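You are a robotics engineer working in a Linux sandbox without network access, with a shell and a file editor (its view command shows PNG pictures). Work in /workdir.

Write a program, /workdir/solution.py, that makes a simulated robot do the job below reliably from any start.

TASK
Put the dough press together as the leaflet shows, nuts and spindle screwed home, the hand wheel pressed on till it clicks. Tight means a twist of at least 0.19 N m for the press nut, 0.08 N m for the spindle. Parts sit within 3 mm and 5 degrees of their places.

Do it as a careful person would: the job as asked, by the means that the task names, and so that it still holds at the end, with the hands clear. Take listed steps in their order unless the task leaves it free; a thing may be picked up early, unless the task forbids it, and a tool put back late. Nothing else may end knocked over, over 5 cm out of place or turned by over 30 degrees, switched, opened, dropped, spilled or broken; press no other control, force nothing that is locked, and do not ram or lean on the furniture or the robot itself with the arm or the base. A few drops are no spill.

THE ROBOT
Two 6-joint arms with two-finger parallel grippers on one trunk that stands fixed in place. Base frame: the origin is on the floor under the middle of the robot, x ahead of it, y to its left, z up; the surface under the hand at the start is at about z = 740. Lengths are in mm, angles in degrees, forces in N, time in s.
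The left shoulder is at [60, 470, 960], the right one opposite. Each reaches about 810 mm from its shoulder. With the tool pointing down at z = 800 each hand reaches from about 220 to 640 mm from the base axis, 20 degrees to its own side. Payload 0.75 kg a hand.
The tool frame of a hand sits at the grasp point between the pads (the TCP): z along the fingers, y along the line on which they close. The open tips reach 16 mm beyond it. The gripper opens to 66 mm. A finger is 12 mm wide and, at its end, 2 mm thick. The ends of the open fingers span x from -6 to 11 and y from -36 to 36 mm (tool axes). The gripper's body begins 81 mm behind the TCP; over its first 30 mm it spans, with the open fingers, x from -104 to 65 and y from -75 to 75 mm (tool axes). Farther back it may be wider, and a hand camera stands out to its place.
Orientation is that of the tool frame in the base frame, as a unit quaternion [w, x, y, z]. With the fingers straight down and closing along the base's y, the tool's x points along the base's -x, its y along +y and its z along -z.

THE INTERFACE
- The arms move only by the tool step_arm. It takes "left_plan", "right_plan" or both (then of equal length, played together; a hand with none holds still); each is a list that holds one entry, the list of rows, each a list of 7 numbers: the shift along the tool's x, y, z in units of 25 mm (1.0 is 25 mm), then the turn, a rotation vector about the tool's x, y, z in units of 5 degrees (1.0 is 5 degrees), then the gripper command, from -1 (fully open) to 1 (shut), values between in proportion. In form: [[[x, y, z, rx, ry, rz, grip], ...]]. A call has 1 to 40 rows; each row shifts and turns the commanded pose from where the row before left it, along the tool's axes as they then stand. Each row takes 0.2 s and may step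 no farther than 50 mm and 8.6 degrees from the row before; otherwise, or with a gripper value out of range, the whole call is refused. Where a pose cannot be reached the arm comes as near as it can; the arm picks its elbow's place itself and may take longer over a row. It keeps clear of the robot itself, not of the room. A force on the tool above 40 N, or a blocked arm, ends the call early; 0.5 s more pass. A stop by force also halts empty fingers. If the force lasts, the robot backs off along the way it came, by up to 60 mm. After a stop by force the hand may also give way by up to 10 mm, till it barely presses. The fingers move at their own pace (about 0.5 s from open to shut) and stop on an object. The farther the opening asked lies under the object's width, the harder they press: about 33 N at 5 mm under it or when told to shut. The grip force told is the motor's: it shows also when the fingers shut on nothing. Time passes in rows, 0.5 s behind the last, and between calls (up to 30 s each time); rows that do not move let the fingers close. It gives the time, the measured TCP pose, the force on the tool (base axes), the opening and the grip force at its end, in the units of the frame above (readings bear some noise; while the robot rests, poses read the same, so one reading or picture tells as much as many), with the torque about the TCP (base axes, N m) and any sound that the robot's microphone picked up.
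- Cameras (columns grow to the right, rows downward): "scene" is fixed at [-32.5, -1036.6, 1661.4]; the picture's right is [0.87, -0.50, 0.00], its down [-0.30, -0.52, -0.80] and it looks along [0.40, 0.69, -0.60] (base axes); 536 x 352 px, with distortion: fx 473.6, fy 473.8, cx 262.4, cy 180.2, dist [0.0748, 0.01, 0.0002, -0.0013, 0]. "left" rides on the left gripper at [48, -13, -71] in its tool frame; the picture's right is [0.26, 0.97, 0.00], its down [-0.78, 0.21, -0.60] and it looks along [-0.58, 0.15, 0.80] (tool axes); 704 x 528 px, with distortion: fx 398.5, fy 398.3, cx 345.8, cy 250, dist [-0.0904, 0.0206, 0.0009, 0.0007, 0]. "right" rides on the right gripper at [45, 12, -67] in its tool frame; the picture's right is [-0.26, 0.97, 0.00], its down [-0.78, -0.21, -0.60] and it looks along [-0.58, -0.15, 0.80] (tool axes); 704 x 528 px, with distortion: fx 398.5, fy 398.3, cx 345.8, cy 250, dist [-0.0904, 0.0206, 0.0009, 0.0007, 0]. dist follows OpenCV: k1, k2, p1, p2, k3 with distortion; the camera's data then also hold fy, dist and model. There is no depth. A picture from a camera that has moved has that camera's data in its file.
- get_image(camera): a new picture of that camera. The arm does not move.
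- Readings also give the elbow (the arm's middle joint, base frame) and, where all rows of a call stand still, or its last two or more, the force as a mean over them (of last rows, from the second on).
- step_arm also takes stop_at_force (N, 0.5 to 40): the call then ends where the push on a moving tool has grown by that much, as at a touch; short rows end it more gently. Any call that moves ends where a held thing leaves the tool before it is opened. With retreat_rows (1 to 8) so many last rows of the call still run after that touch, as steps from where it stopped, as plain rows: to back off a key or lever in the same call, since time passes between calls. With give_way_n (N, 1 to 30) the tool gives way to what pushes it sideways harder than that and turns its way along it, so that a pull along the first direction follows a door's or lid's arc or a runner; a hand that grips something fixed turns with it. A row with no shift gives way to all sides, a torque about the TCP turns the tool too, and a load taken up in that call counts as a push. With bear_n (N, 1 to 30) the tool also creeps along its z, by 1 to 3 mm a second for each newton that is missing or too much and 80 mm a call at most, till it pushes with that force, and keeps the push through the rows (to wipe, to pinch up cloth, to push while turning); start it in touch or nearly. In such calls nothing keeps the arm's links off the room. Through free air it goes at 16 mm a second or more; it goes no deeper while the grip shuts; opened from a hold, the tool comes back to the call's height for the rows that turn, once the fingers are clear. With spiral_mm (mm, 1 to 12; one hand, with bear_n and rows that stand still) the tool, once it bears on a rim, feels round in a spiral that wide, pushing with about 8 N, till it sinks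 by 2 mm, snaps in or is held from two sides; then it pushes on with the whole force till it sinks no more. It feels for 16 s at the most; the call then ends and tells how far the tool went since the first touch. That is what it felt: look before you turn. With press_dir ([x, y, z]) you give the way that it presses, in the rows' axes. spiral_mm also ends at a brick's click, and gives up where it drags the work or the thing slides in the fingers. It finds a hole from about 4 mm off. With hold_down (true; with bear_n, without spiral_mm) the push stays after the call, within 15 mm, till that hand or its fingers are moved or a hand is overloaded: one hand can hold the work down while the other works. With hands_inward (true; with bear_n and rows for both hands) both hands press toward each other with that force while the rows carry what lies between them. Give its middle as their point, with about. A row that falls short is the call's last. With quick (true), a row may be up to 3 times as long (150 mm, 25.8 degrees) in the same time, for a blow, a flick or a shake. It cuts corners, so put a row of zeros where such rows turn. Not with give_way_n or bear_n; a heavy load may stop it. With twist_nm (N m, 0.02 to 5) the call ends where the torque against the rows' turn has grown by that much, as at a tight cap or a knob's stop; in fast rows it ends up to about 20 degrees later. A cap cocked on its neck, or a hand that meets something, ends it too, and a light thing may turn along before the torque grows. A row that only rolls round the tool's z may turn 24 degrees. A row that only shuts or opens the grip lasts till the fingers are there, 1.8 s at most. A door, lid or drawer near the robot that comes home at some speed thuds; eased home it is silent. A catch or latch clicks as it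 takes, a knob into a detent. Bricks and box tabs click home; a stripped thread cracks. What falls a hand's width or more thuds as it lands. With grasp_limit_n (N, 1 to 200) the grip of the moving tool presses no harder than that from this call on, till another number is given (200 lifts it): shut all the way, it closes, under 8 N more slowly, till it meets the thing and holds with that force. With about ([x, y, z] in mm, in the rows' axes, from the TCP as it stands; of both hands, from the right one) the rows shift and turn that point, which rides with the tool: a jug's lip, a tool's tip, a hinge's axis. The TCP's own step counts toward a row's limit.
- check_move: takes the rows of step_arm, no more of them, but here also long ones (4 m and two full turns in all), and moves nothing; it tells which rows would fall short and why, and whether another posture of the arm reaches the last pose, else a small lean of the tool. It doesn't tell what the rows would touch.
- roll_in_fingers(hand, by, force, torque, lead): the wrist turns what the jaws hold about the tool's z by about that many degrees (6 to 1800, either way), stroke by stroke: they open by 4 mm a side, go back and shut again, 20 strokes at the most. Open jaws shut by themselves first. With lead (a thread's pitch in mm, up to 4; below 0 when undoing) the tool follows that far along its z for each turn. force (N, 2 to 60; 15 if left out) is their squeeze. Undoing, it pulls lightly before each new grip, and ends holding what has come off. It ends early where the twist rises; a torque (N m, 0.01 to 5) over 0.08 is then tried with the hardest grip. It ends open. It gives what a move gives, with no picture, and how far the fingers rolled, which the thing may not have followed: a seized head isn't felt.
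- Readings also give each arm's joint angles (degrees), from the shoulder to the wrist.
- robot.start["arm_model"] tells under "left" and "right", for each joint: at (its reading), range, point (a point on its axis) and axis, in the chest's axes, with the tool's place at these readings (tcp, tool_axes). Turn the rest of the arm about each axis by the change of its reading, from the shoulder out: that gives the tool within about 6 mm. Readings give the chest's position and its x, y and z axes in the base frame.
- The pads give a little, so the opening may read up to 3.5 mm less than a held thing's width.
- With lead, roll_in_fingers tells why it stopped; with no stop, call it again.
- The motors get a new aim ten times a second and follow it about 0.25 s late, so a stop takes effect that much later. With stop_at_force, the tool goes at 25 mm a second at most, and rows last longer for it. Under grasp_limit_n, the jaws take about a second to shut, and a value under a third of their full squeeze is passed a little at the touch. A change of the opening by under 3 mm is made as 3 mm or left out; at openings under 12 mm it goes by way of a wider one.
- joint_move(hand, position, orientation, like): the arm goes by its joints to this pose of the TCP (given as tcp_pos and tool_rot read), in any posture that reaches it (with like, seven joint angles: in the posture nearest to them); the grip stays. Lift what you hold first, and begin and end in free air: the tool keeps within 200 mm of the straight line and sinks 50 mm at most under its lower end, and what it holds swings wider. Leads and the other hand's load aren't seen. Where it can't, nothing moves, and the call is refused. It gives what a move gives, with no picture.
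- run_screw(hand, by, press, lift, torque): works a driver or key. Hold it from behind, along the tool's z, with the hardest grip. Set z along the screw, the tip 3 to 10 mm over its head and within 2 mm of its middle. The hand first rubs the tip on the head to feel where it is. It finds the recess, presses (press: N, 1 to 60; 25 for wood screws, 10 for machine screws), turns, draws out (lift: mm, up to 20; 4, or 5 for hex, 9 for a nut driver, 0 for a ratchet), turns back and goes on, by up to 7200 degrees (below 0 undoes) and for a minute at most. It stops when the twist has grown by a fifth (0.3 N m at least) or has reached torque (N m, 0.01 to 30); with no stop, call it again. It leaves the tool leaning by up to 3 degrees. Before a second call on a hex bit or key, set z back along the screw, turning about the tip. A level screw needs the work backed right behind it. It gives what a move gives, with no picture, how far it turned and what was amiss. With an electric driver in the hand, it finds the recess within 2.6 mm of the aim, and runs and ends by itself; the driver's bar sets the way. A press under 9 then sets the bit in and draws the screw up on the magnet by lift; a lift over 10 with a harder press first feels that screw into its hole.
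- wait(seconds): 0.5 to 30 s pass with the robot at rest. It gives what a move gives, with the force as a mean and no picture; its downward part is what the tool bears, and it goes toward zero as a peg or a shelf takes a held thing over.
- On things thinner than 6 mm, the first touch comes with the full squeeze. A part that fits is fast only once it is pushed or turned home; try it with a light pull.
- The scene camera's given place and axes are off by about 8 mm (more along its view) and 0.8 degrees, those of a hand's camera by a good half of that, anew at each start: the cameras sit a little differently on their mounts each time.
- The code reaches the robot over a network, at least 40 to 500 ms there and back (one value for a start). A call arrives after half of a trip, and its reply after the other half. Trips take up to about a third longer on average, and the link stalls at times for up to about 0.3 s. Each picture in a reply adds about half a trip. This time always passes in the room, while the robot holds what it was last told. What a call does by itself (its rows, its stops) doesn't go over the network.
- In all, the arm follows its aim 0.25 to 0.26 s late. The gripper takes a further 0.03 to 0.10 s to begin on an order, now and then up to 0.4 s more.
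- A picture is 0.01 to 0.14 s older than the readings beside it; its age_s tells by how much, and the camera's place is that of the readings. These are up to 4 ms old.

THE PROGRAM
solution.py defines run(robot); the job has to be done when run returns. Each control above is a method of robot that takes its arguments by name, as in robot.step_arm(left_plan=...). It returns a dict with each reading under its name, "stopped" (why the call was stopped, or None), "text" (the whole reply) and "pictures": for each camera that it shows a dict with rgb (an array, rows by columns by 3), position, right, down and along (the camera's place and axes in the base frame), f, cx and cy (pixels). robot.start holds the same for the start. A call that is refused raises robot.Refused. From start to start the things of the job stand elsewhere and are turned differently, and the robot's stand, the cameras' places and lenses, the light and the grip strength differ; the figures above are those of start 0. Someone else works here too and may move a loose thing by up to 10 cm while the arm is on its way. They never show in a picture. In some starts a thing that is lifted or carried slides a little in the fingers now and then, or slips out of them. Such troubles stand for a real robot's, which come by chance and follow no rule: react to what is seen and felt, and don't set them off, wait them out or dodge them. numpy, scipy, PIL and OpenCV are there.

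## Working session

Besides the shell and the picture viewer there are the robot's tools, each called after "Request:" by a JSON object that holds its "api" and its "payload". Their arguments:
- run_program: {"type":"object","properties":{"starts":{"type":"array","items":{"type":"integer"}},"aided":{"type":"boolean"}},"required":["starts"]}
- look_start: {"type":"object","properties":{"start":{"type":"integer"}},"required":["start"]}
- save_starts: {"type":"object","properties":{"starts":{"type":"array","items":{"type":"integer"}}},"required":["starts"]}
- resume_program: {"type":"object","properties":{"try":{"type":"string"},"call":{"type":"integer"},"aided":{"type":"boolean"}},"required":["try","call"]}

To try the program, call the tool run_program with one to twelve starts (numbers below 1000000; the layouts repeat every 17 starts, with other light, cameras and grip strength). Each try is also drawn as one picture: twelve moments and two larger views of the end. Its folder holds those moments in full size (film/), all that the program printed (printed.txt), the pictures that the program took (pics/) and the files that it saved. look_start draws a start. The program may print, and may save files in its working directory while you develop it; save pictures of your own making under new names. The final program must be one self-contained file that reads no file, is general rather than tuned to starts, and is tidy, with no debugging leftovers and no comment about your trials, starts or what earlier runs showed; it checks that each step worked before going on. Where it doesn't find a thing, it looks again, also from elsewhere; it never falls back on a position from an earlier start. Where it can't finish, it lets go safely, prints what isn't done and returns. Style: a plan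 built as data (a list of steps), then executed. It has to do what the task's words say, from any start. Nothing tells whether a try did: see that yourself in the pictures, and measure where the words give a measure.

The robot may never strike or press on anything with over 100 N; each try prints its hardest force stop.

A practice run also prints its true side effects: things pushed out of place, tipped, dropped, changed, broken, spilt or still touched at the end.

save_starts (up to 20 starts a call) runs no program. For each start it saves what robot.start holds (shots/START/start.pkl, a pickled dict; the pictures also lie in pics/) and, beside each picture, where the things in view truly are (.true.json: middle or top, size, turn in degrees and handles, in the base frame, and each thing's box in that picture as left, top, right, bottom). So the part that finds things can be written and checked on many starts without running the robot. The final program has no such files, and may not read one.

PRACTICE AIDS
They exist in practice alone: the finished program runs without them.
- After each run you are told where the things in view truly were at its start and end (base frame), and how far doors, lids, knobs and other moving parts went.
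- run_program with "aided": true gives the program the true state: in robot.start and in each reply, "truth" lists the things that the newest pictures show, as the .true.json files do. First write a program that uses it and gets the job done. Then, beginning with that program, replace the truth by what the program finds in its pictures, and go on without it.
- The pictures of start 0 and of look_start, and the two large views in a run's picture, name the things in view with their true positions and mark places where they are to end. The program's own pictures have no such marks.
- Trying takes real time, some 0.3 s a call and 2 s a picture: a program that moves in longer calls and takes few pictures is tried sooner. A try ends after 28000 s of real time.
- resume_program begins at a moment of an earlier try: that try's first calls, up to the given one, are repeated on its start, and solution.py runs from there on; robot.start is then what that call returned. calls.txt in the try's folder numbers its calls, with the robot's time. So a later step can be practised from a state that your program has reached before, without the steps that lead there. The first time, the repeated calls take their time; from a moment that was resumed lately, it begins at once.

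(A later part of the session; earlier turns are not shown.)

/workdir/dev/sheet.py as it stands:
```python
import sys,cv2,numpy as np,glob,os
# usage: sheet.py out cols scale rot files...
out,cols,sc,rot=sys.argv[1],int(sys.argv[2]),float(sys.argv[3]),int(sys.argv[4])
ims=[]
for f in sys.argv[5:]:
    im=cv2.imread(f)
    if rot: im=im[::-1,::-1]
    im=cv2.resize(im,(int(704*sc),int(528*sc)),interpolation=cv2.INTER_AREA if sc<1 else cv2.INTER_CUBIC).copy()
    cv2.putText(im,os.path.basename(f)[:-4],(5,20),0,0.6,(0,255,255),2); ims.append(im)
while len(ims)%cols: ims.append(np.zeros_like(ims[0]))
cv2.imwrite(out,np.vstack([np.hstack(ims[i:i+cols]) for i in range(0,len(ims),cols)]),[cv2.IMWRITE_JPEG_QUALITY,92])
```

Request:
{"api": "run_program", "payload": {"starts": [84,85,86,87,88,89,90,91,92,93,94,95]}}

```text
start 84: the program ran to its end; ended at 1306 s after 645 calls; force stops 0; side effects: none; picture: runs/039_start84/film.png
truly, at the start (base frame, mm): press stand middle [566.0, -25.0, 823.0], turned -91.0 degrees; ribbon die middle [485.0, 324.0, 752.0], turned -150.0 degrees; noodle die middle [480.0, 214.0, 752.0], turned -84.0 degrees; press barrel middle [622.0, 314.0, 773.0], turned -118.0 degrees; piston middle [622.0, 222.0, 776.0], turned -14.0 degrees; yoke middle [636.0, -361.0, 754.0], turned -122.0 degrees; press nut middle [396.0, -228.0, 747.0], turned -75.0 degrees; press nut middle [459.0, -133.0, 747.0], turned 15.0 degrees; spindle middle [586.0, -206.0, 754.0], turned 1.0 degrees; hand wheel middle [458.0, -392.0, 752.0], turned -136.0 degrees; barrel tray middle [544.0, 281.0, 747.0], turned -84.0 degrees; yoke tray middle [551.0, -314.0, 752.0], turned -91.0 degrees; teal t-shirt middle [516.0, 545.0, 775.0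], its own corners (two of the hem, then the upper outer ends) [[582.0, 541.0, 741.0], [524.0, 540.0, 741.0], [482.0, 639.0, 741.0], [571.0, 467.0, 746.0]], the middle of its top edge [429.0, 546.0, 748.0], 19% lying open
truly, at the end (base frame, mm): press stand middle [364.0, 3.0, 823.0], turned 140.0 degrees; ribbon die middle [390.0, 35.0, 762.0], turned 140.0 degrees; noodle die middle [344.0, -20.0, 803.0], turned -65.0 degrees; press barrel middle [344.0, -20.0, 835.0], turned -171.0 degrees; piston middle [343.0, -20.0, 843.0], turned -56.0 degrees; yoke middle [344.0, -19.0, 892.0], turned -40.0 degrees; press nut middle [306.0, 12.0, 901.0], turned -8.0 degrees; press nut middle [383.0, -52.0, 901.0], turned -5.0 degrees; spindle middle [344.0, -19.0, 903.0], turned 157.0 degrees; hand wheel middle [344.0, -19.0, 926.0], turned -118.0 degrees; teal t-shirt middle [516.0, 545.0, 775.0], its own corners (two of the hem, then the upper outer ends) [[582.0, 541.0, 741.0], [524.0, 540.0, 741.0], [482.0, 639.0, 741.0], [571.0, 467.0, 746.0]], the middle of its top edge [429.0, 546.0, 748.0], 19% lying open; yoke tray middle [551.0, -314.0, 752.0], turned -91.0 degrees; barrel tray middle [544.0, 281.0, 747.0], turned -84.0 degrees; blue tea towel middle [540.0, -627.0, 761.0], its own corners [[530.0, -572.0, 741.0], [611.0, -721.0, 741.0], [559.0, -717.0, 757.0], [444.0, -517.0, 741.0]], 23% lying open; orange dish cloth middle [285.0, -721.0, 752.0], its own corners [[243.0, -702.0, 741.0], [205.0, -744.0, 740.0], [378.0, -819.0, 741.0], [359.0, -644.0, 741.0]], 46% lying open
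The first nut is home, with a twist of 0.33 N m at the wrist.
The second nut is home, with a twist of 0.36 N m at the wrist.
The spindle is home, with a twist of 0.17 N m at the wrist.
The hand wheel has clicked on.
The press is put together.

start 85: the program ran to its end; ended at 1338 s after 636 calls; force stops 0; side effects: none; picture: runs/039_start85/film.png
truly, at the start (base frame, mm): press stand middle [506.0, -119.0, 823.0], turned -80.0 degrees; ribbon die middle [588.0, 91.0, 752.0], turned 26.0 degrees; noodle die middle [490.0, 117.0, 752.0], turned 48.0 degrees; press barrel middle [580.0, 191.0, 773.0], turned -80.0 degrees; piston middle [527.0, 284.0, 776.0], turned 67.0 degrees; yoke middle [628.0, -446.0, 754.0], turned 92.0 degrees; press nut middle [439.0, -369.0, 751.0], turned 23.0 degrees; press nut middle [450.0, -246.0, 747.0], turned -75.0 degrees; spindle middle [541.0, -306.0, 754.0], turned 165.0 degrees; hand wheel middle [542.0, -478.0, 752.0], turned -48.0 degrees; barrel tray middle [521.0, 186.0, 747.0], turned -92.0 degrees; teal t-shirt middle [466.0, 445.0, 775.0], its own corners (two of the hem, then the upper outer ends) [[532.0, 441.0, 741.0], [474.0, 440.0, 741.0], [432.0, 539.0, 741.0], [521.0, 367.0, 746.0]], the middle of its top edge [379.0, 446.0, 748.0], 19% lying open
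truly, at the end (base frame, mm): press stand middle [319.0, -37.0, 823.0], turned -30.0 degrees; ribbon die middle [299.0, -73.0, 762.0], turned 149.0 degrees; noodle die middle [335.0, -11.0, 803.0], turned 93.0 degrees; press barrel middle [335.0, -12.0, 835.0], turned -110.0 degrees; piston middle [335.0, -12.0, 843.0], turned 22.0 degrees; yoke middle [335.0, -10.0, 892.0], turned 150.0 degrees; press nut middle [291.0, 14.0, 901.0], turned 42.0 degrees; press nut middle [378.0, -35.0, 901.0], turned -78.0 degrees; spindle middle [335.0, -10.0, 903.0], turned -89.0 degrees; hand wheel middle [335.0, -10.0, 926.0], turned -33.0 degrees; teal t-shirt middle [466.0, 445.0, 775.0], its own corners (two of the hem, then the upper outer ends) [[532.0, 441.0, 741.0], [474.0, 440.0, 741.0], [432.0, 539.0, 741.0], [521.0, 367.0, 746.0]], the middle of its top edge [379.0, 446.0, 748.0], 19% lying open; yoke tray middle [521.0, -402.0, 752.0], turned -88.0 degrees; barrel tray middle [521.0, 186.0, 747.0], turned -92.0 degrees; blue tea towel middle [490.0, -727.0, 761.0], its own corners [[480.0, -672.0, 741.0], [561.0, -821.0, 741.0], [509.0, -817.0, 757.0], [394.0, -617.0, 741.0]], 23% lying open; pink t-shirt middle [685.0, 454.0, 774.0], its own corners (two of the hem, then the upper outer ends) [[705.0, 500.0, 741.0], [701.0, 434.0, 741.0], [711.0, 365.0, 741.0], [649.0, 525.0, 741.0]], the middle of its top edge [693.0, 416.0, 796.0], 18% lying open
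The first nut is home, with a twist of 0.33 N m at the wrist.
The second nut is home, with a twist of 0.35 N m at the wrist.
The spindle is home, with a twist of 0.32 N m at the wrist.
The hand wheel has clicked on.
The press is put together.

start 86: the program ran to its end; ended at 1394 s after 630 calls; force stops 1, the hardest at 40 N; side effects: none; picture: runs/039_start86/film.png
truly, at the start (base frame, mm): press stand middle [557.0, -123.0, 823.0], turned -170.0 degrees; ribbon die middle [484.0, 176.0, 752.0], turned -179.0 degrees; noodle die middle [455.0, 79.0, 752.0], turned 140.0 degrees; press barrel middle [576.0, 197.0, 773.0], turned -31.0 degrees; piston middle [480.0, 242.0, 776.0], turned 71.0 degrees; yoke middle [629.0, -451.0, 754.0], turned 165.0 degrees; press nut middle [488.0, -370.0, 751.0], turned 66.0 degrees; press nut middle [482.0, -244.0, 747.0], turned 178.0 degrees; spindle middle [572.0, -386.0, 754.0], turned -128.0 degrees; hand wheel middle [489.0, -462.0, 752.0], turned -163.0 degrees; barrel tray middle [555.0, 157.0, 747.0], turned -90.0 degrees; yoke tray middle [561.0, -385.0, 752.0], turned -91.0 degrees
truly, at the end (base frame, mm): press stand middle [317.0, -26.0, 823.0], turned 101.0 degrees; ribbon die middle [359.0, -18.0, 762.0], turned -81.0 degrees; noodle die middle [287.0, -31.0, 803.0], turned 137.0 degrees; press barrel middle [287.0, -31.0, 835.0], turned -65.0 degrees; piston middle [287.0, -30.0, 843.0], turned 37.0 degrees; yoke middle [288.0, -31.0, 892.0], turned -79.0 degrees; press nut middle [297.0, -81.0, 901.0], turned 72.0 degrees; press nut middle [278.0, 17.0, 901.0], turned -62.0 degrees; spindle middle [288.0, -31.0, 903.0], turned -137.0 degrees; hand wheel middle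 [288.0, -31.0, 926.0], turned -157.0 degrees; teal t-shirt middle [516.0, 445.0, 775.0], its own corners (two of the hem, then the upper outer ends) [[582.0, 441.0, 741.0], [524.0, 440.0, 741.0], [481.0, 540.0, 741.0], [571.0, 367.0, 746.0]], the middle of its top edge [429.0, 446.0, 748.0], 19% lying open; yoke tray middle [561.0, -385.0, 752.0], turned -91.0 degrees
The first nut is home, with a twist of 0.34 N m at the wrist.
The second nut is home, with a twist of 0.37 N m at the wrist.
The spindle is home, with a twist of 0.22 N m at the wrist.
The hand wheel has clicked on.
The press is put together.

start 87: the program ran to its end; ended at 1178 s after 619 calls; force stops 0; side effects: none; picture: runs/039_start87/film.png
truly, at the start (base frame, mm): press stand middle [490.0, -42.0, 823.0], turned -115.0 degrees; ribbon die middle [441.0, 245.0, 752.0], turned 154.0 degrees; noodle die middle [447.0, 161.0, 752.0], turned -69.0 degrees; press barrel middle [537.0, 315.0, 773.0], turned 99.0 degrees; piston middle [448.0, 320.0, 776.0], turned -99.0 degrees; yoke middle [644.0, -286.0, 754.0], turned -101.0 degrees; press nut middle [431.0, -275.0, 751.0], turned -120.0 degrees; press nut middle [441.0, -352.0, 751.0], turned 1.0 degrees; spindle middle [479.0, -405.0, 754.0], turned 114.0 degrees; hand wheel middle [541.0, -372.0, 752.0], turned -150.0 degrees; yoke tray middle [539.0, -320.0, 752.0], turned -87.0 degrees; barrel tray middle [546.0, 219.0, 747.0], turned -92.0 degrees
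truly, at the end (base frame, mm): press stand middle [335.0, 4.0, 823.0], turned 131.0 degrees; ribbon die middle [367.0, 31.0, 762.0], turned -50.0 degrees; noodle die middle [312.0, -17.0, 803.0], turned -54.0 degrees; press barrel middle [312.0, -17.0, 835.0], turned 65.0 degrees; piston middle [312.0, -18.0, 843.0], turned -148.0 degrees; yoke middle [312.0, -16.0, 892.0], turned -50.0 degrees; press nut middle [279.0, 22.0, 901.0], turned -97.0 degrees; press nut middle [345.0, -54.0, 901.0], turned 20.0 degrees; spindle middle [312.0, -16.0, 903.0], turned -156.0 degrees; hand wheel middle [312.0, -16.0, 926.0], turned -113.0 degrees; teal t-shirt middle [516.0, 495.0, 775.0], its own corners (two of the hem, then the upper outer ends) [[582.0, 491.0, 741.0], [524.0, 490.0, 741.0], [482.0, 589.0, 741.0], [571.0, 417.0, 746.0]], the middle of its top edge [429.0, 496.0, 748.0], 19% lying open; yoke tray middle [539.0, -320.0, 752.0], turned -87.0 degrees; barrel tray middle [546.0, 219.0, 747.0], turned -92.0 degrees; blue tea towel middle [540.0, -677.0, 761.0], its own corners [[530.0, -622.0, 741.0], [611.0, -771.0, 741.0], [559.0, -767.0, 757.0], [444.0, -567.0, 741.0]], 23% lying open; orange dish cloth middle [285.0, -771.0, 752.0], its own corners [[243.0, -752.0, 741.0], [205.0, -794.0, 740.0], [378.0, -869.0, 741.0], [359.0, -694.0, 741.0]], 46% lying open
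Trying to lay the noodle die in the cradle: the noodle die slipped out of the fingers
Trying to lay the ribbon die in its ring: the ribbon die is not at its place
Trying to set the barrel on the die: the barrel slipped out of the fingers
The first nut is home, with a twist of 0.33 N m at the wrist.
The second nut is home, with a twist of 0.33 N m at the wrist.
The spindle is home, with a twist of 0.22 N m at the wrist.
The hand wheel has clicked on.
The press is put together.

start 88: the program ran to its end; ended at 2243 s after 921 calls; force stops 0; side effects: none; picture: runs/039_start88/film.png
truly, at the start (base frame, mm): press stand middle [591.0, -7.0, 823.0], turned -129.0 degrees; ribbon die middle [463.0, 281.0, 752.0], turned -132.0 degrees; noodle die middle [473.0, 201.0, 752.0], turned -178.0 degrees; press barrel middle [542.0, 173.0, 773.0], turned -1.0 degrees; piston middle [670.0, 205.0, 776.0], turned -177.0 degrees; yoke middle [629.0, -268.0, 754.0], turned -124.0 degrees; press nut middle [467.0, -291.0, 751.0], turned 180.0 degrees; press nut middle [303.0, -198.0, 747.0], turned -73.0 degrees; spindle middle [530.0, -246.0, 754.0], turned 126.0 degrees; hand wheel middle [503.0, -368.0, 752.0], turned -135.0 degrees; yoke tray middle [560.0, -290.0, 752.0], turned -90.0 degrees; barrel tray middle [560.0, 260.0, 747.0], turned -88.0 degrees
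truly, at the end (base frame, mm): press stand middle [343.0, 8.0, 823.0], turned 133.0 degrees; ribbon die middle [374.0, 36.0, 762.0], turned 132.0 degrees; noodle die middle [323.0, -13.0, 803.0], turned -160.0 degrees; press barrel middle [323.0, -13.0, 835.0], turned 84.0 degrees; piston middle [323.0, -12.0, 843.0], turned 152.0 degrees; yoke middle [322.0, -13.0, 892.0], turned -47.0 degrees; press nut middle [287.0, 24.0, 901.0], turned -174.0 degrees; press nut middle [356.0, -49.0, 901.0], turned -77.0 degrees; spindle middle [322.0, -13.0, 903.0], turned -179.0 degrees; hand wheel middle [322.0, -13.0, 926.0], turned -110.0 degrees; teal t-shirt middle [516.0, 545.0, 775.0], its own corners (two of the hem, then the upper outer ends) [[582.0, 541.0, 741.0], [524.0, 540.0, 741.0], [481.0, 640.0, 741.0], [571.0, 467.0, 746.0]], the middle of its top edge [429.0, 546.0, 748.0], 19% lying open; blue tea towel middle [540.0, -626.0, 761.0], its own corners [[530.0, -572.0, 741.0], [611.0, -721.0, 741.0], [559.0, -716.0, 757.0], [444.0, -517.0, 741.0]], 23% lying open; orange dish cloth middle [285.0, -721.0, 752.0], its own corners [[243.0, -702.0, 741.0], [206.0, -744.0, 740.0], [379.0, -819.0, 741.0], [359.0, -644.0, 741.0]], 46% lying open; yoke tray middle [562.0, -289.0, 752.0], turned -90.0 degrees; barrel tray middle [560.0, 260.0, 747.0], turned -88.0 degrees
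Trying to set the barrel on the die: the barrel is not at its place
Trying to set the barrel on the die: no hand can get at the barrel
The first nut is home, with a twist of 0.36 N m at the wrist.
The second nut is home, with a twist of 0.33 N m at the wrist.
The spindle is home, with a twist of 0.26 N m at the wrist.
The hand wheel has clicked on.
The press is put together.

start 89: the program ran to its end; ended at 1100 s after 608 calls; force stops 0; side effects: none; picture: runs/039_start89/film.png
truly, at the start (base frame, mm): press stand middle [511.0, -8.0, 823.0], turned -15.0 degrees; ribbon die middle [499.0, 382.0, 752.0], turned 41.0 degrees; noodle die middle [505.0, 224.0, 752.0], turned -23.0 degrees; press barrel middle [581.0, 363.0, 773.0], turned -107.0 degrees; piston middle [653.0, 230.0, 776.0], turned 73.0 degrees; yoke middle [668.0, -264.0, 754.0], turned -104.0 degrees; press nut middle [370.0, -221.0, 747.0], turned -29.0 degrees; press nut middle [480.0, -209.0, 751.0], turned 21.0 degrees; spindle middle [592.0, -266.0, 754.0], turned -35.0 degrees; hand wheel middle [493.0, -355.0, 752.0], turned 98.0 degrees; barrel tray middle [553.0, 287.0, 747.0], turned -90.0 degrees; yoke tray middle [570.0, -279.0, 752.0], turned -88.0 degrees
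truly, at the end (base frame, mm): press stand middle [297.0, -57.0, 823.0], turned -27.0 degrees; ribbon die middle [279.0, -95.0, 762.0], turned -27.0 degrees; noodle die middle [311.0, -30.0, 803.0], turned 10.0 degrees; press barrel middle [312.0, -30.0, 835.0], turned -149.0 degrees; piston middle [313.0, -30.0, 843.0], turned 1.0 degrees; yoke middle [311.0, -30.0, 892.0], turned -27.0 degrees; press nut middle [266.0, -7.0, 901.0], turned -55.0 degrees; press nut middle [355.0, -53.0, 901.0], turned 16.0 degrees; hand wheel middle [311.0, -30.0, 926.0], turned 149.0 degrees; teal t-shirt middle [516.0, 545.0, 775.0], its own corners (two of the hem, then the upper outer ends) [[582.0, 541.0, 741.0], [524.0, 540.0, 741.0], [481.0, 640.0, 741.0], [571.0, 467.0, 746.0]], the middle of its top edge [429.0, 546.0, 748.0], 19% lying open; barrel tray middle [553.0, 287.0, 747.0], turned -90.0 degrees; blue tea towel middle [540.0, -626.0, 761.0], its own corners [[530.0, -572.0, 741.0], [611.0, -721.0, 741.0], [559.0, -716.0, 757.0], [444.0, -517.0, 741.0]], 23% lying open; orange dish cloth middle [285.0, -721.0, 752.0], its own corners [[243.0, -702.0, 741.0], [206.0, -744.0, 740.0], [379.0, -819.0, 741.0], [359.0, -644.0, 741.0]], 46% lying open; yoke tray middle [571.0, -280.0, 752.0], turned -88.0 degrees
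The first nut is home, with a twist of 0.33 N m at the wrist.
The second nut is home, with a twist of 0.39 N m at the wrist.
The spindle is home, with a twist of 0.23 N m at the wrist.
The hand wheel has clicked on.
The press is put together.

start 90: the program ran to its end; ended at 1045 s after 569 calls; force stops 0; side effects: none; picture: runs/039_start90/film.png
truly, at the start (base frame, mm): press stand middle [521.0, -73.0, 823.0], turned 84.0 degrees; ribbon die middle [396.0, 276.0, 752.0], turned -12.0 degrees; noodle die middle [457.0, 144.0, 752.0], turned 31.0 degrees; press barrel middle [536.0, 306.0, 773.0], turned 70.0 degrees; piston middle [585.0, 207.0, 776.0], turned 109.0 degrees; yoke middle [602.0, -358.0, 754.0], turned 74.0 degrees; press nut middle [311.0, -209.0, 747.0], turned 116.0 degrees; press nut middle [417.0, -366.0, 751.0], turned 0.0 degrees; spindle middle [458.0, -237.0, 754.0], turned -149.0 degrees; hand wheel middle [513.0, -360.0, 752.0], turned 62.0 degrees; barrel tray middle [494.0, 222.0, 747.0], turned -86.0 degrees
truly, at the end (base frame, mm): press stand middle [321.0, -22.0, 823.0], turned 122.0 degrees; ribbon die middle [357.0, 0.0, 762.0], turned -57.0 degrees; noodle die middle [295.0, -38.0, 803.0], turned 49.0 degrees; press barrel middle [295.0, -38.0, 835.0], turned 25.0 degrees; piston middle [296.0, -38.0, 843.0], turned 66.0 degrees; yoke middle [295.0, -37.0, 892.0], turned 122.0 degrees; press nut middle [321.0, -80.0, 901.0], turned 94.0 degrees; press nut middle [269.0, 5.0, 901.0], turned 18.0 degrees; spindle middle [295.0, -37.0, 903.0], turned -149.0 degrees; hand wheel middle [295.0, -37.0, 926.0], turned 104.0 degrees; teal t-shirt middle [466.0, 495.0, 775.0], its own corners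 (two of the hem, then the upper outer ends) [[532.0, 491.0, 741.0], [474.0, 490.0, 741.0], [432.0, 589.0, 741.0], [521.0, 417.0, 746.0]], the middle of its top edge [379.0, 496.0, 748.0], 19% lying open; yoke tray middle [511.0, -348.0, 752.0], turned -89.0 degrees; barrel tray middle [494.0, 222.0, 747.0], turned -86.0 degrees; blue tea towel middle [490.0, -677.0, 761.0], its own corners [[480.0, -622.0, 741.0], [561.0, -771.0, 741.0], [509.0, -767.0, 757.0], [394.0, -567.0, 741.0]], 23% lying open; orange dish cloth middle [235.0, -771.0, 752.0], its own corners [[193.0, -752.0, 741.0], [155.0, -794.0, 740.0], [328.0, -869.0, 741.0], [309.0, -694.0, 741.0]], 46% lying open
The first nut is home, with a twist of 0.28 N m at the wrist.
The second nut is home, with a twist of 0.34 N m at the wrist.
The spindle is home, with a twist of 0.24 N m at the wrist.
The hand wheel has clicked on.
The press is put together.

start 91: the program ran to its end; ended at 1213 s after 617 calls; force stops 0; side effects: none; picture: runs/039_start91/film.png
truly, at the start (base frame, mm): press stand middle [528.0, -21.0, 823.0], turned -107.0 degrees; ribbon die middle [413.0, 307.0, 752.0], turned 153.0 degrees; noodle die middle [458.0, 222.0, 752.0], turned -39.0 degrees; press barrel middle [553.0, 363.0, 773.0], turned 14.0 degrees; piston middle [574.0, 189.0, 776.0], turned 14.0 degrees; yoke middle [580.0, -290.0, 754.0], turned -90.0 degrees; press nut middle [323.0, -135.0, 747.0], turned 44.0 degrees; press nut middle [440.0, -187.0, 751.0], turned -96.0 degrees; spindle middle [471.0, -256.0, 754.0], turned -146.0 degrees; hand wheel middle [491.0, -348.0, 752.0], turned -3.0 degrees; yoke tray middle [510.0, -290.0, 752.0], turned -90.0 degrees; barrel tray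 middle [512.0, 268.0, 747.0], turned -93.0 degrees
truly, at the end (base frame, mm): press stand middle [300.0, -11.0, 823.0], turned 179.0 degrees; ribbon die middle [300.0, 32.0, 762.0], turned -180.0 degrees; noodle die middle [299.0, -42.0, 803.0], turned -158.0 degrees; press barrel middle [300.0, -42.0, 835.0], turned 1.0 degrees; piston middle [300.0, -43.0, 843.0], turned -15.0 degrees; yoke middle [301.0, -40.0, 892.0], turned -1.0 degrees; press nut middle [350.0, -41.0, 901.0], turned 19.0 degrees; press nut middle [250.0, -40.0, 901.0], turned -155.0 degrees; spindle middle [301.0, -40.0, 903.0], turned 164.0 degrees; hand wheel middle [301.0, -40.0, 926.0], turned 25.0 degrees; teal t-shirt middle [466.0, 545.0, 775.0], its own corners (two of the hem, then the upper outer ends) [[532.0, 541.0, 741.0], [474.0, 540.0, 741.0], [432.0, 639.0, 741.0], [521.0, 467.0, 746.0]], the middle of its top edge [379.0, 546.0, 748.0], 19% lying open; blue tea towel middle [490.0, -627.0, 761.0], its own corners [[480.0, -572.0, 741.0], [561.0, -721.0, 741.0], [509.0, -717.0, 757.0], [394.0, -517.0, 741.0]], 23% lying open; yoke tray middle [511.0, -289.0, 752.0], turned -90.0 degrees; barrel tray middle [512.0, 268.0, 747.0], turned -93.0 degrees; orange dish cloth middle [235.0, -721.0, 752.0], its own corners [[193.0, -702.0, 741.0], [155.0, -744.0, 740.0], [328.0, -819.0, 741.0], [309.0, -644.0, 741.0]], 46% lying open
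The first nut is home, with a twist of 0.37 N m at the wrist.
The second nut is home, with a twist of 0.33 N m at the wrist.
The spindle is home, with a twist of 0.25 N m at the wrist.
The hand wheel has clicked on.
The press is put together.

start 92: the program ran to its end; ended at 1301 s after 656 calls; force stops 0; side effects: none; picture: runs/039_start92/film.png
truly, at the start (base frame, mm): press stand middle [406.0, 27.0, 823.0], turned -73.0 degrees; ribbon die middle [461.0, 357.0, 752.0], turned 140.0 degrees; noodle die middle [402.0, 201.0, 752.0], turned 95.0 degrees; press barrel middle [582.0, 354.0, 773.0], turned -121.0 degrees; piston middle [532.0, 220.0, 776.0], turned 108.0 degrees; yoke middle [572.0, -345.0, 754.0], turned -125.0 degrees; press nut middle [323.0, -125.0, 747.0], turned -73.0 degrees; press nut middle [334.0, -187.0, 747.0], turned 32.0 degrees; spindle middle [394.0, -385.0, 754.0], turned 1.0 degrees; hand wheel middle [481.0, -194.0, 752.0], turned -171.0 degrees; yoke tray middle [510.0, -290.0, 752.0], turned -90.0 degrees; barrel tray middle [510.0, 270.0, 747.0], turned -90.0 degrees
truly, at the end (base frame, mm): press stand middle [289.0, 6.0, 823.0], turned 175.0 degrees; ribbon die middle [293.0, 48.0, 762.0], turned -9.0 degrees; noodle die middle [287.0, -24.0, 803.0], turned -51.0 degrees; press barrel middle [287.0, -24.0, 835.0], turned -138.0 degrees; piston middle [286.0, -25.0, 843.0], turned 77.0 degrees; yoke middle [287.0, -23.0, 892.0], turned 175.0 degrees; press nut middle [336.0, -28.0, 901.0], turned -106.0 degrees; press nut middle [237.0, -19.0, 901.0], turned 38.0 degrees; spindle middle [287.0, -23.0, 903.0], turned -64.0 degrees; hand wheel middle [287.0, -23.0, 926.0], turned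 157.0 degrees; teal t-shirt middle [466.0, 545.0, 775.0], its own corners (two of the hem, then the upper outer ends) [[532.0, 541.0, 741.0], [474.0, 540.0, 741.0], [432.0, 639.0, 741.0], [521.0, 467.0, 746.0]], the middle of its top edge [379.0, 546.0, 748.0], 19% lying open; blue tea towel middle [490.0, -627.0, 761.0], its own corners [[480.0, -572.0, 741.0], [561.0, -721.0, 741.0], [509.0, -717.0, 757.0], [394.0, -517.0, 741.0]], 23% lying open; yoke tray middle [510.0, -290.0, 752.0], turned -90.0 degrees; barrel tray middle [510.0, 270.0, 747.0], turned -90.0 degrees; orange dish cloth middle [235.0, -721.0, 752.0], its own corners [[193.0, -702.0, 741.0], [155.0, -744.0, 740.0], [328.0, -819.0, 741.0], [309.0, -644.0, 741.0]], 46% lying open
Trying to put the yoke on the studs: the yoke slipped out of the fingers
The first nut is home, with a twist of 0.32 N m at the wrist.
The second nut is home, with a twist of 0.33 N m at the wrist.
The spindle is home, with a twist of 0.23 N m at the wrist.
The hand wheel has clicked on.
The press is put together.

start 93: the program ran to its end; ended at 1113 s after 589 calls; force stops 0; side effects: none; picture: runs/039_start93/film.png
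truly, at the start (base frame, mm): press stand middle [596.0, 138.0, 823.0], turned 93.0 degrees; ribbon die middle [476.0, 405.0, 752.0], turned 1.0 degrees; noodle die middle [532.0, 312.0, 752.0], turned 163.0 degrees; press barrel middle [575.0, 454.0, 773.0], turned 80.0 degrees; piston middle [662.0, 348.0, 776.0], turned 76.0 degrees; yoke middle [685.0, -168.0, 754.0], turned 103.0 degrees; press nut middle [438.0, -38.0, 747.0], turned 140.0 degrees; press nut middle [347.0, -101.0, 747.0], turned -148.0 degrees; spindle middle [545.0, -121.0, 754.0], turned 72.0 degrees; hand wheel middle [584.0, -262.0, 752.0], turned -61.0 degrees; barrel tray middle [559.0, 384.0, 747.0], turned -90.0 degrees; yoke tray middle [575.0, -202.0, 752.0], turned -89.0 degrees; teal t-shirt middle [516.0, 645.0, 775.0], its own corners (two of the hem, then the upper outer ends) [[582.0, 641.0, 741.0], [524.0, 640.0, 741.0], [482.0, 739.0, 741.0], [571.0, 567.0, 746.0]], the middle of its top edge [429.0, 646.0, 748.0], 19% lying open
truly, at the end (base frame, mm): press stand middle [312.0, -45.0, 823.0], turned 75.0 degrees; ribbon die middle [353.0, -55.0, 762.0], turned -107.0 degrees; noodle die middle [283.0, -37.0, 803.0], turned 102.0 degrees; press barrel middle [283.0, -37.0, 835.0], turned 7.0 degrees; piston middle [284.0, -37.0, 843.0], turned 32.0 degrees; yoke middle [283.0, -38.0, 892.0], turned -105.0 degrees; press nut middle [270.0, -85.0, 901.0], turned 139.0 degrees; press nut middle [296.0, 11.0, 901.0], turned -164.0 degrees; hand wheel middle [283.0, -38.0, 926.0], turned -18.0 degrees; orange dish cloth middle [285.0, -621.0, 752.0], its own corners [[243.0, -602.0, 741.0], [205.0, -644.0, 740.0], [378.0, -719.0, 741.0], [359.0, -544.0, 741.0]], 46%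 lying open; blue tea towel middle [540.0, -527.0, 761.0], its own corners [[530.0, -472.0, 741.0], [611.0, -621.0, 741.0], [559.0, -617.0, 757.0], [444.0, -417.0, 741.0]], 23% lying open; barrel tray middle [559.0, 384.0, 747.0], turned -90.0 degrees; teal t-shirt middle [516.0, 645.0, 775.0], its own corners (two of the hem, then the upper outer ends) [[582.0, 641.0, 741.0], [524.0, 640.0, 741.0], [482.0, 739.0, 741.0], [571.0, 567.0, 746.0]], the middle of its top edge [429.0, 646.0, 748.0], 19% lying open
The first nut is home, with a twist of 0.35 N m at the wrist.
The second nut is home, with a twist of 0.32 N m at the wrist.
The spindle is home, with a twist of 0.23 N m at the wrist.
The hand wheel has clicked on.
The press is put together.

start 94: the program ran to its end; ended at 1165 s after 641 calls; force stops 0; side effects: none; picture: runs/039_start94/film.png
truly, at the start (base frame, mm): press stand middle [533.0, 4.0, 823.0], turned -85.0 degrees; ribbon die middle [478.0, 379.0, 752.0], turned -170.0 degrees; noodle die middle [441.0, 252.0, 752.0], turned 141.0 degrees; press barrel middle [567.0, 298.0, 773.0], turned 101.0 degrees; piston middle [549.0, 369.0, 776.0], turned 6.0 degrees; yoke middle [634.0, -344.0, 754.0], turned 32.0 degrees; press nut middle [445.0, -187.0, 751.0], turned -8.0 degrees; press nut middle [438.0, -272.0, 751.0], turned 165.0 degrees; spindle middle [640.0, -243.0, 754.0], turned 55.0 degrees; hand wheel middle [493.0, -386.0, 752.0], turned -168.0 degrees; yoke tray middle [560.0, -290.0, 752.0], turned -90.0 degrees; barrel tray middle [548.0, 280.0, 747.0], turned -95.0 degrees
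truly, at the end (base frame, mm): press stand middle [340.0, 9.0, 823.0], turned 176.0 degrees; ribbon die middle [343.0, 51.0, 762.0], turned -4.0 degrees; noodle die middle [337.0, -21.0, 803.0], turned 179.0 degrees; press barrel middle [337.0, -20.0, 835.0], turned 82.0 degrees; yoke middle [338.0, -20.0, 892.0], turned -4.0 degrees; press nut middle [387.0, -25.0, 901.0], turned 5.0 degrees; press nut middle [288.0, -17.0, 901.0], turned 134.0 degrees; spindle middle [338.0, -20.0, 903.0], turned -109.0 degrees; hand wheel middle [338.0, -20.0, 926.0], turned 158.0 degrees; teal t-shirt middle [516.0, 545.0, 775.0], its own corners (two of the hem, then the upper outer ends) [[582.0, 541.0, 741.0], [524.0, 540.0, 741.0], [482.0, 639.0, 741.0], [571.0, 467.0, 746.0]], the middle of its top edge [429.0, 546.0, 748.0], 19% lying open; yoke tray middle [560.0, -290.0, 752.0], turned -90.0 degrees; blue tea towel middle [540.0, -627.0, 761.0], its own corners [[530.0, -572.0, 741.0], [611.0, -721.0, 741.0], [559.0, -717.0, 757.0], [444.0, -517.0, 741.0]], 23% lying open; barrel tray middle [548.0, 280.0, 747.0], turned -95.0 degrees; orange dish cloth middle [285.0, -721.0, 752.0], its own corners [[243.0, -702.0, 741.0], [205.0, -744.0, 740.0], [378.0, -819.0, 741.0], [359.0, -644.0, 741.0]], 46% lying open
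The first nut is home, with a twist of 0.39 N m at the wrist.
Trying to screw the second nut home: the second nut is not at its place
The second nut is home, with a twist of 0.33 N m at the wrist.
The spindle is home, with a twist of 0.22 N m at the wrist.
The hand wheel has clicked on.
The press is put together.

start 95: the program ran to its end; ended at 1215 s after 536 calls; force stops 1, the hardest at 40 N; side effects: none; picture: runs/039_start95/film.png
truly, at the start (base frame, mm): press stand middle [487.0, -21.0, 823.0], turned -92.0 degrees; ribbon die middle [438.0, 270.0, 752.0], turned -96.0 degrees; noodle die middle [421.0, 194.0, 752.0], turned 50.0 degrees; press barrel middle [573.0, 214.0, 773.0], turned 98.0 degrees; piston middle [536.0, 116.0, 776.0], turned 76.0 degrees; yoke middle [586.0, -349.0, 754.0], turned -89.0 degrees; press nut middle [338.0, -177.0, 747.0], turned 24.0 degrees; press nut middle [269.0, -202.0, 747.0], turned -9.0 degrees; spindle middle [643.0, -405.0, 754.0], turned -80.0 degrees; hand wheel middle [476.0, -448.0, 752.0], turned -122.0 degrees; barrel tray middle [502.0, 213.0, 747.0], turned -96.0 degrees; yoke tray middle [516.0, -351.0, 752.0], turned -89.0 degrees
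truly, at the end (base frame, mm): press stand middle [352.0, -8.0, 823.0], turned 150.0 degrees; ribbon die middle [373.0, 27.0, 762.0], turned 150.0 degrees; noodle die middle [337.0, -33.0, 803.0], turned 82.0 degrees; press barrel middle [339.0, -29.0, 837.0], turned 114.0 degrees; piston middle [536.0, 116.0, 776.0], turned 76.0 degrees; yoke middle [586.0, -349.0, 754.0], turned -89.0 degrees; press nut middle [338.0, -177.0, 747.0], turned 24.0 degrees; press nut middle [269.0, -202.0, 747.0], turned -9.0 degrees; spindle middle [643.0, -405.0, 754.0], turned -80.0 degrees; hand wheel middle [476.0, -448.0, 752.0], turned -122.0 degrees; teal t-shirt middle [466.0, 495.0, 775.0], its own corners (two of the hem, then the upper outer ends) [[532.0, 491.0, 741.0], [474.0, 490.0, 741.0], [432.0, 589.0, 741.0], [521.0, 417.0, 746.0]], the middle of its top edge [379.0, 496.0, 748.0], 19% lying open; yoke tray middle [516.0, -351.0, 752.0], turned -89.0 degrees; blue tea towel middle [490.0, -677.0, 761.0], its own corners [[480.0, -622.0, 741.0], [561.0, -771.0, 741.0], [509.0, -767.0, 757.0], [394.0, -567.0, 741.0]], 23% lying open; barrel tray middle [502.0, 213.0, 747.0], turned -96.0 degrees; orange dish cloth middle [235.0, -771.0, 752.0], its own corners [[193.0, -752.0, 741.0], [155.0, -794.0, 740.0], [328.0, -869.0, 741.0], [309.0, -694.0, 741.0]], 46% lying open
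Trying to set the barrel on the die: the barrel is not at its place
Trying to lay the noodle die in the cradle: the noodle die is nowhere to be seen
Trying to lay the noodle die in the cradle: the noodle die is nowhere to be seen
Trying to lay the noodle die in the cradle: the noodle die is nowhere to be seen
Trying to lay the noodle die in the cradle: the noodle die is nowhere to be seen
Trying to lay the noodle die in the cradle: the noodle die is nowhere to be seen
Not done: lay the noodle die in the cradle; set the barrel on the die; put the piston in the barrel; free the yoke if it is stuck; put the yoke on the studs; put its tray back if it was moved; screw the first nut home; screw the second nut home; screw the spindle home; press the hand wheel on
```

```bash
cd /workdir; ls runs/039_start95; ls runs/039_start95/pics | head -20; ls runs/039_start95/pics | wc -l; cat runs/039_start95/printed.txt | head -3; awk 'NR>=205 && NR<=275' runs/039_start95/calls.txt | cut -c1-100 | paste - - - 
```

```text
calls.txt
film
film.png
pics
printed.txt
solution.py
000_left.json
000_left.png
000_right.json
000_right.png
000_scene.json
000_scene.png
006_left.json
006_left.png
008_left.json
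008_left.png
011_left.json
011_left.png
018_right.json
018_right.png
021_right.json
021_right.png
023_right.json
023_right.png
027_left.json
027_left.png
456
Trying to set the barrel on the die: the barrel is not at its place
Trying to lay the noodle die in the cradle: the noodle die is nowhere to be seen
Trying to lay the noodle die in the cradle: the noodle die is nowhere to be seen
205 390.4 s step_arm	206 392.0 s step_arm	207 393.5 s step_arm
208 395.1 s step_arm	209 396.6 s step_arm	210 398.4 s step_arm
211 398.6 s get_image	212 400.5 s step_arm	213 403.2 s step_arm
214 403.5 s get_image	215 409.1 s step_arm	216 409.3 s get_image
217 412.2 s step_arm	218 412.4 s get_image	219 414.8 s step_arm
220 417.2 s step_arm	221 418.9 s step_arm	222 420.5 s step_arm
223 422.0 s step_arm	224 424.2 s step_arm	225 424.4 s get_image
226 430.2 s step_arm	227 430.5 s get_image	228 433.1 s step_arm
229 433.4 s get_image	230 435.5 s step_arm	231 437.0 s step_arm
232 438.6 s step_arm	233 440.3 s step_arm	234 457.7 s step_arm
235 457.9 s get_image	236 460.7 s step_arm	237 464.2 s step_arm
238 464.5 s get_image	239 465.8 s joint_move	240 469.0 s step_arm
241 470.5 s step_arm	242 470.8 s get_image	243 474.7 s step_arm
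244 474.9 s get_image	245 481.0 s step_arm	246 481.2 s get_image
247 481.8 s get_image	248 485.9 s step_arm	249 486.1 s get_image
250 490.1 s step_arm	251 490.3 s get_image	252 496.3 s step_arm
253 496.6 s get_image	254 497.2 s get_image	255 501.3 s step_arm
256 501.6 s get_image	257 507.0 s step_arm	258 507.2 s get_image
259 515.2 s step_arm	260 515.4 s get_image	261 521.4 s step_arm
262 524.8 s step_arm	263 525.0 s get_image	264 530.6 s step_arm
265 530.8 s get_image	266 538.5 s step_arm	267 538.7 s get_image
268 546.5 s step_arm	269 548.5 s step_arm	270 548.7 s get_image
271 551.5 s step_arm	272 551.8 s get_image	273 555.2 s step_arm
274 555.5 s get_image	275 558.2 s step_arm	
```

View /workdir/runs/039_start95/film.png

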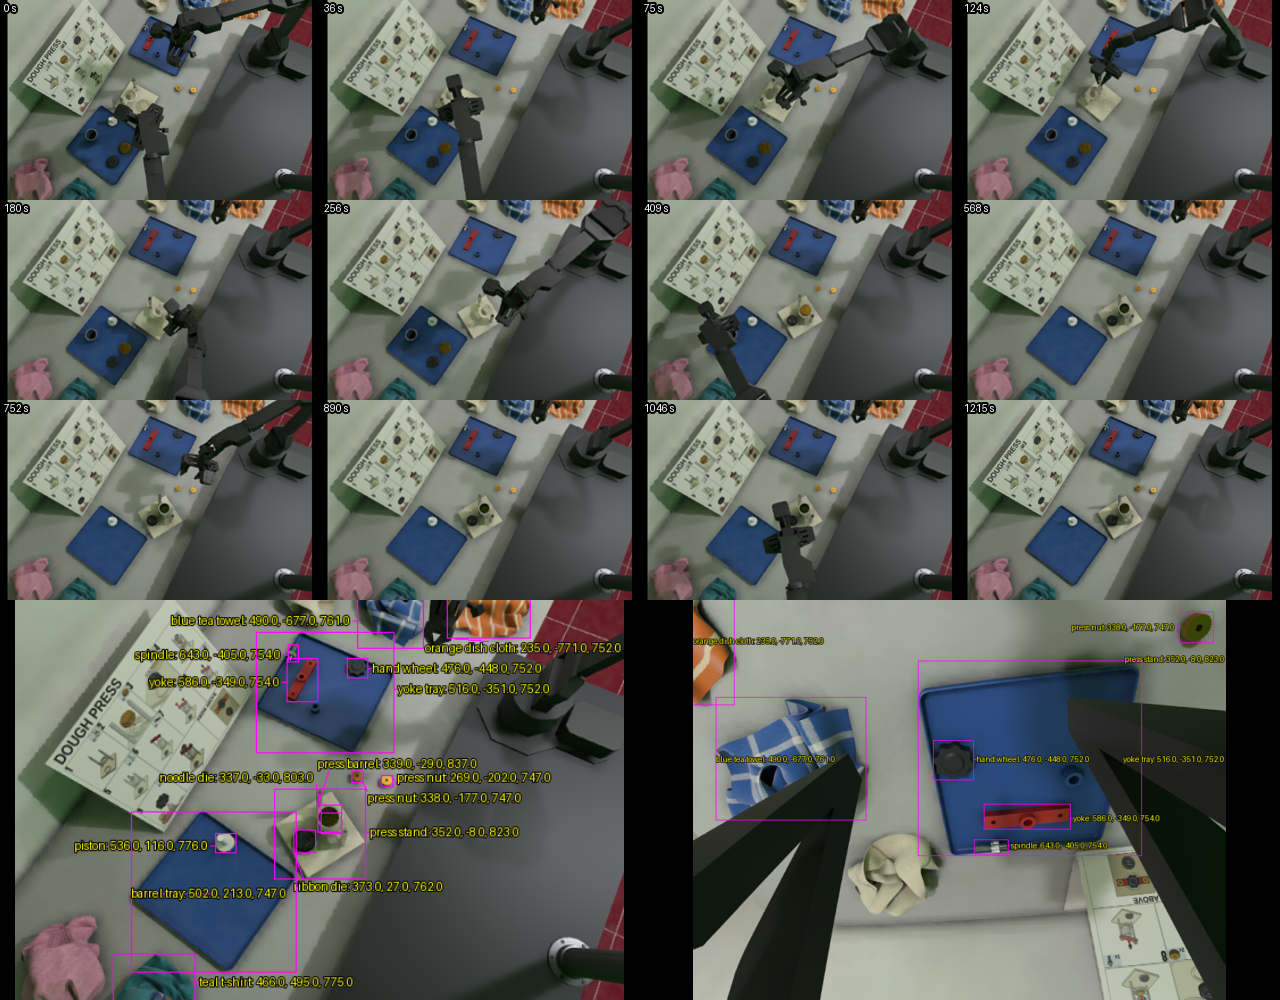

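```bash
cd /workdir; ls runs/039_start95/pics | grep png | awk -F_ '$1>=220 && $1<=262' | paste -s; P=runs/039_start95/pics; python dev/sheet.py /tmp/b95.png 3 0.7 1 $(ls $P/*.png | awk -F/ '{n=$NF; split(n,a,"_"); if (a[1]>=229 && a[1]<=258) print $0}' | head -12)
```

```text
222_left.png	225_left.png	228_left.png	230_left.png	236_left.png	238_left.png	241_left.png	248_left.png	251_left.png	254_left.png	256_left.png
```

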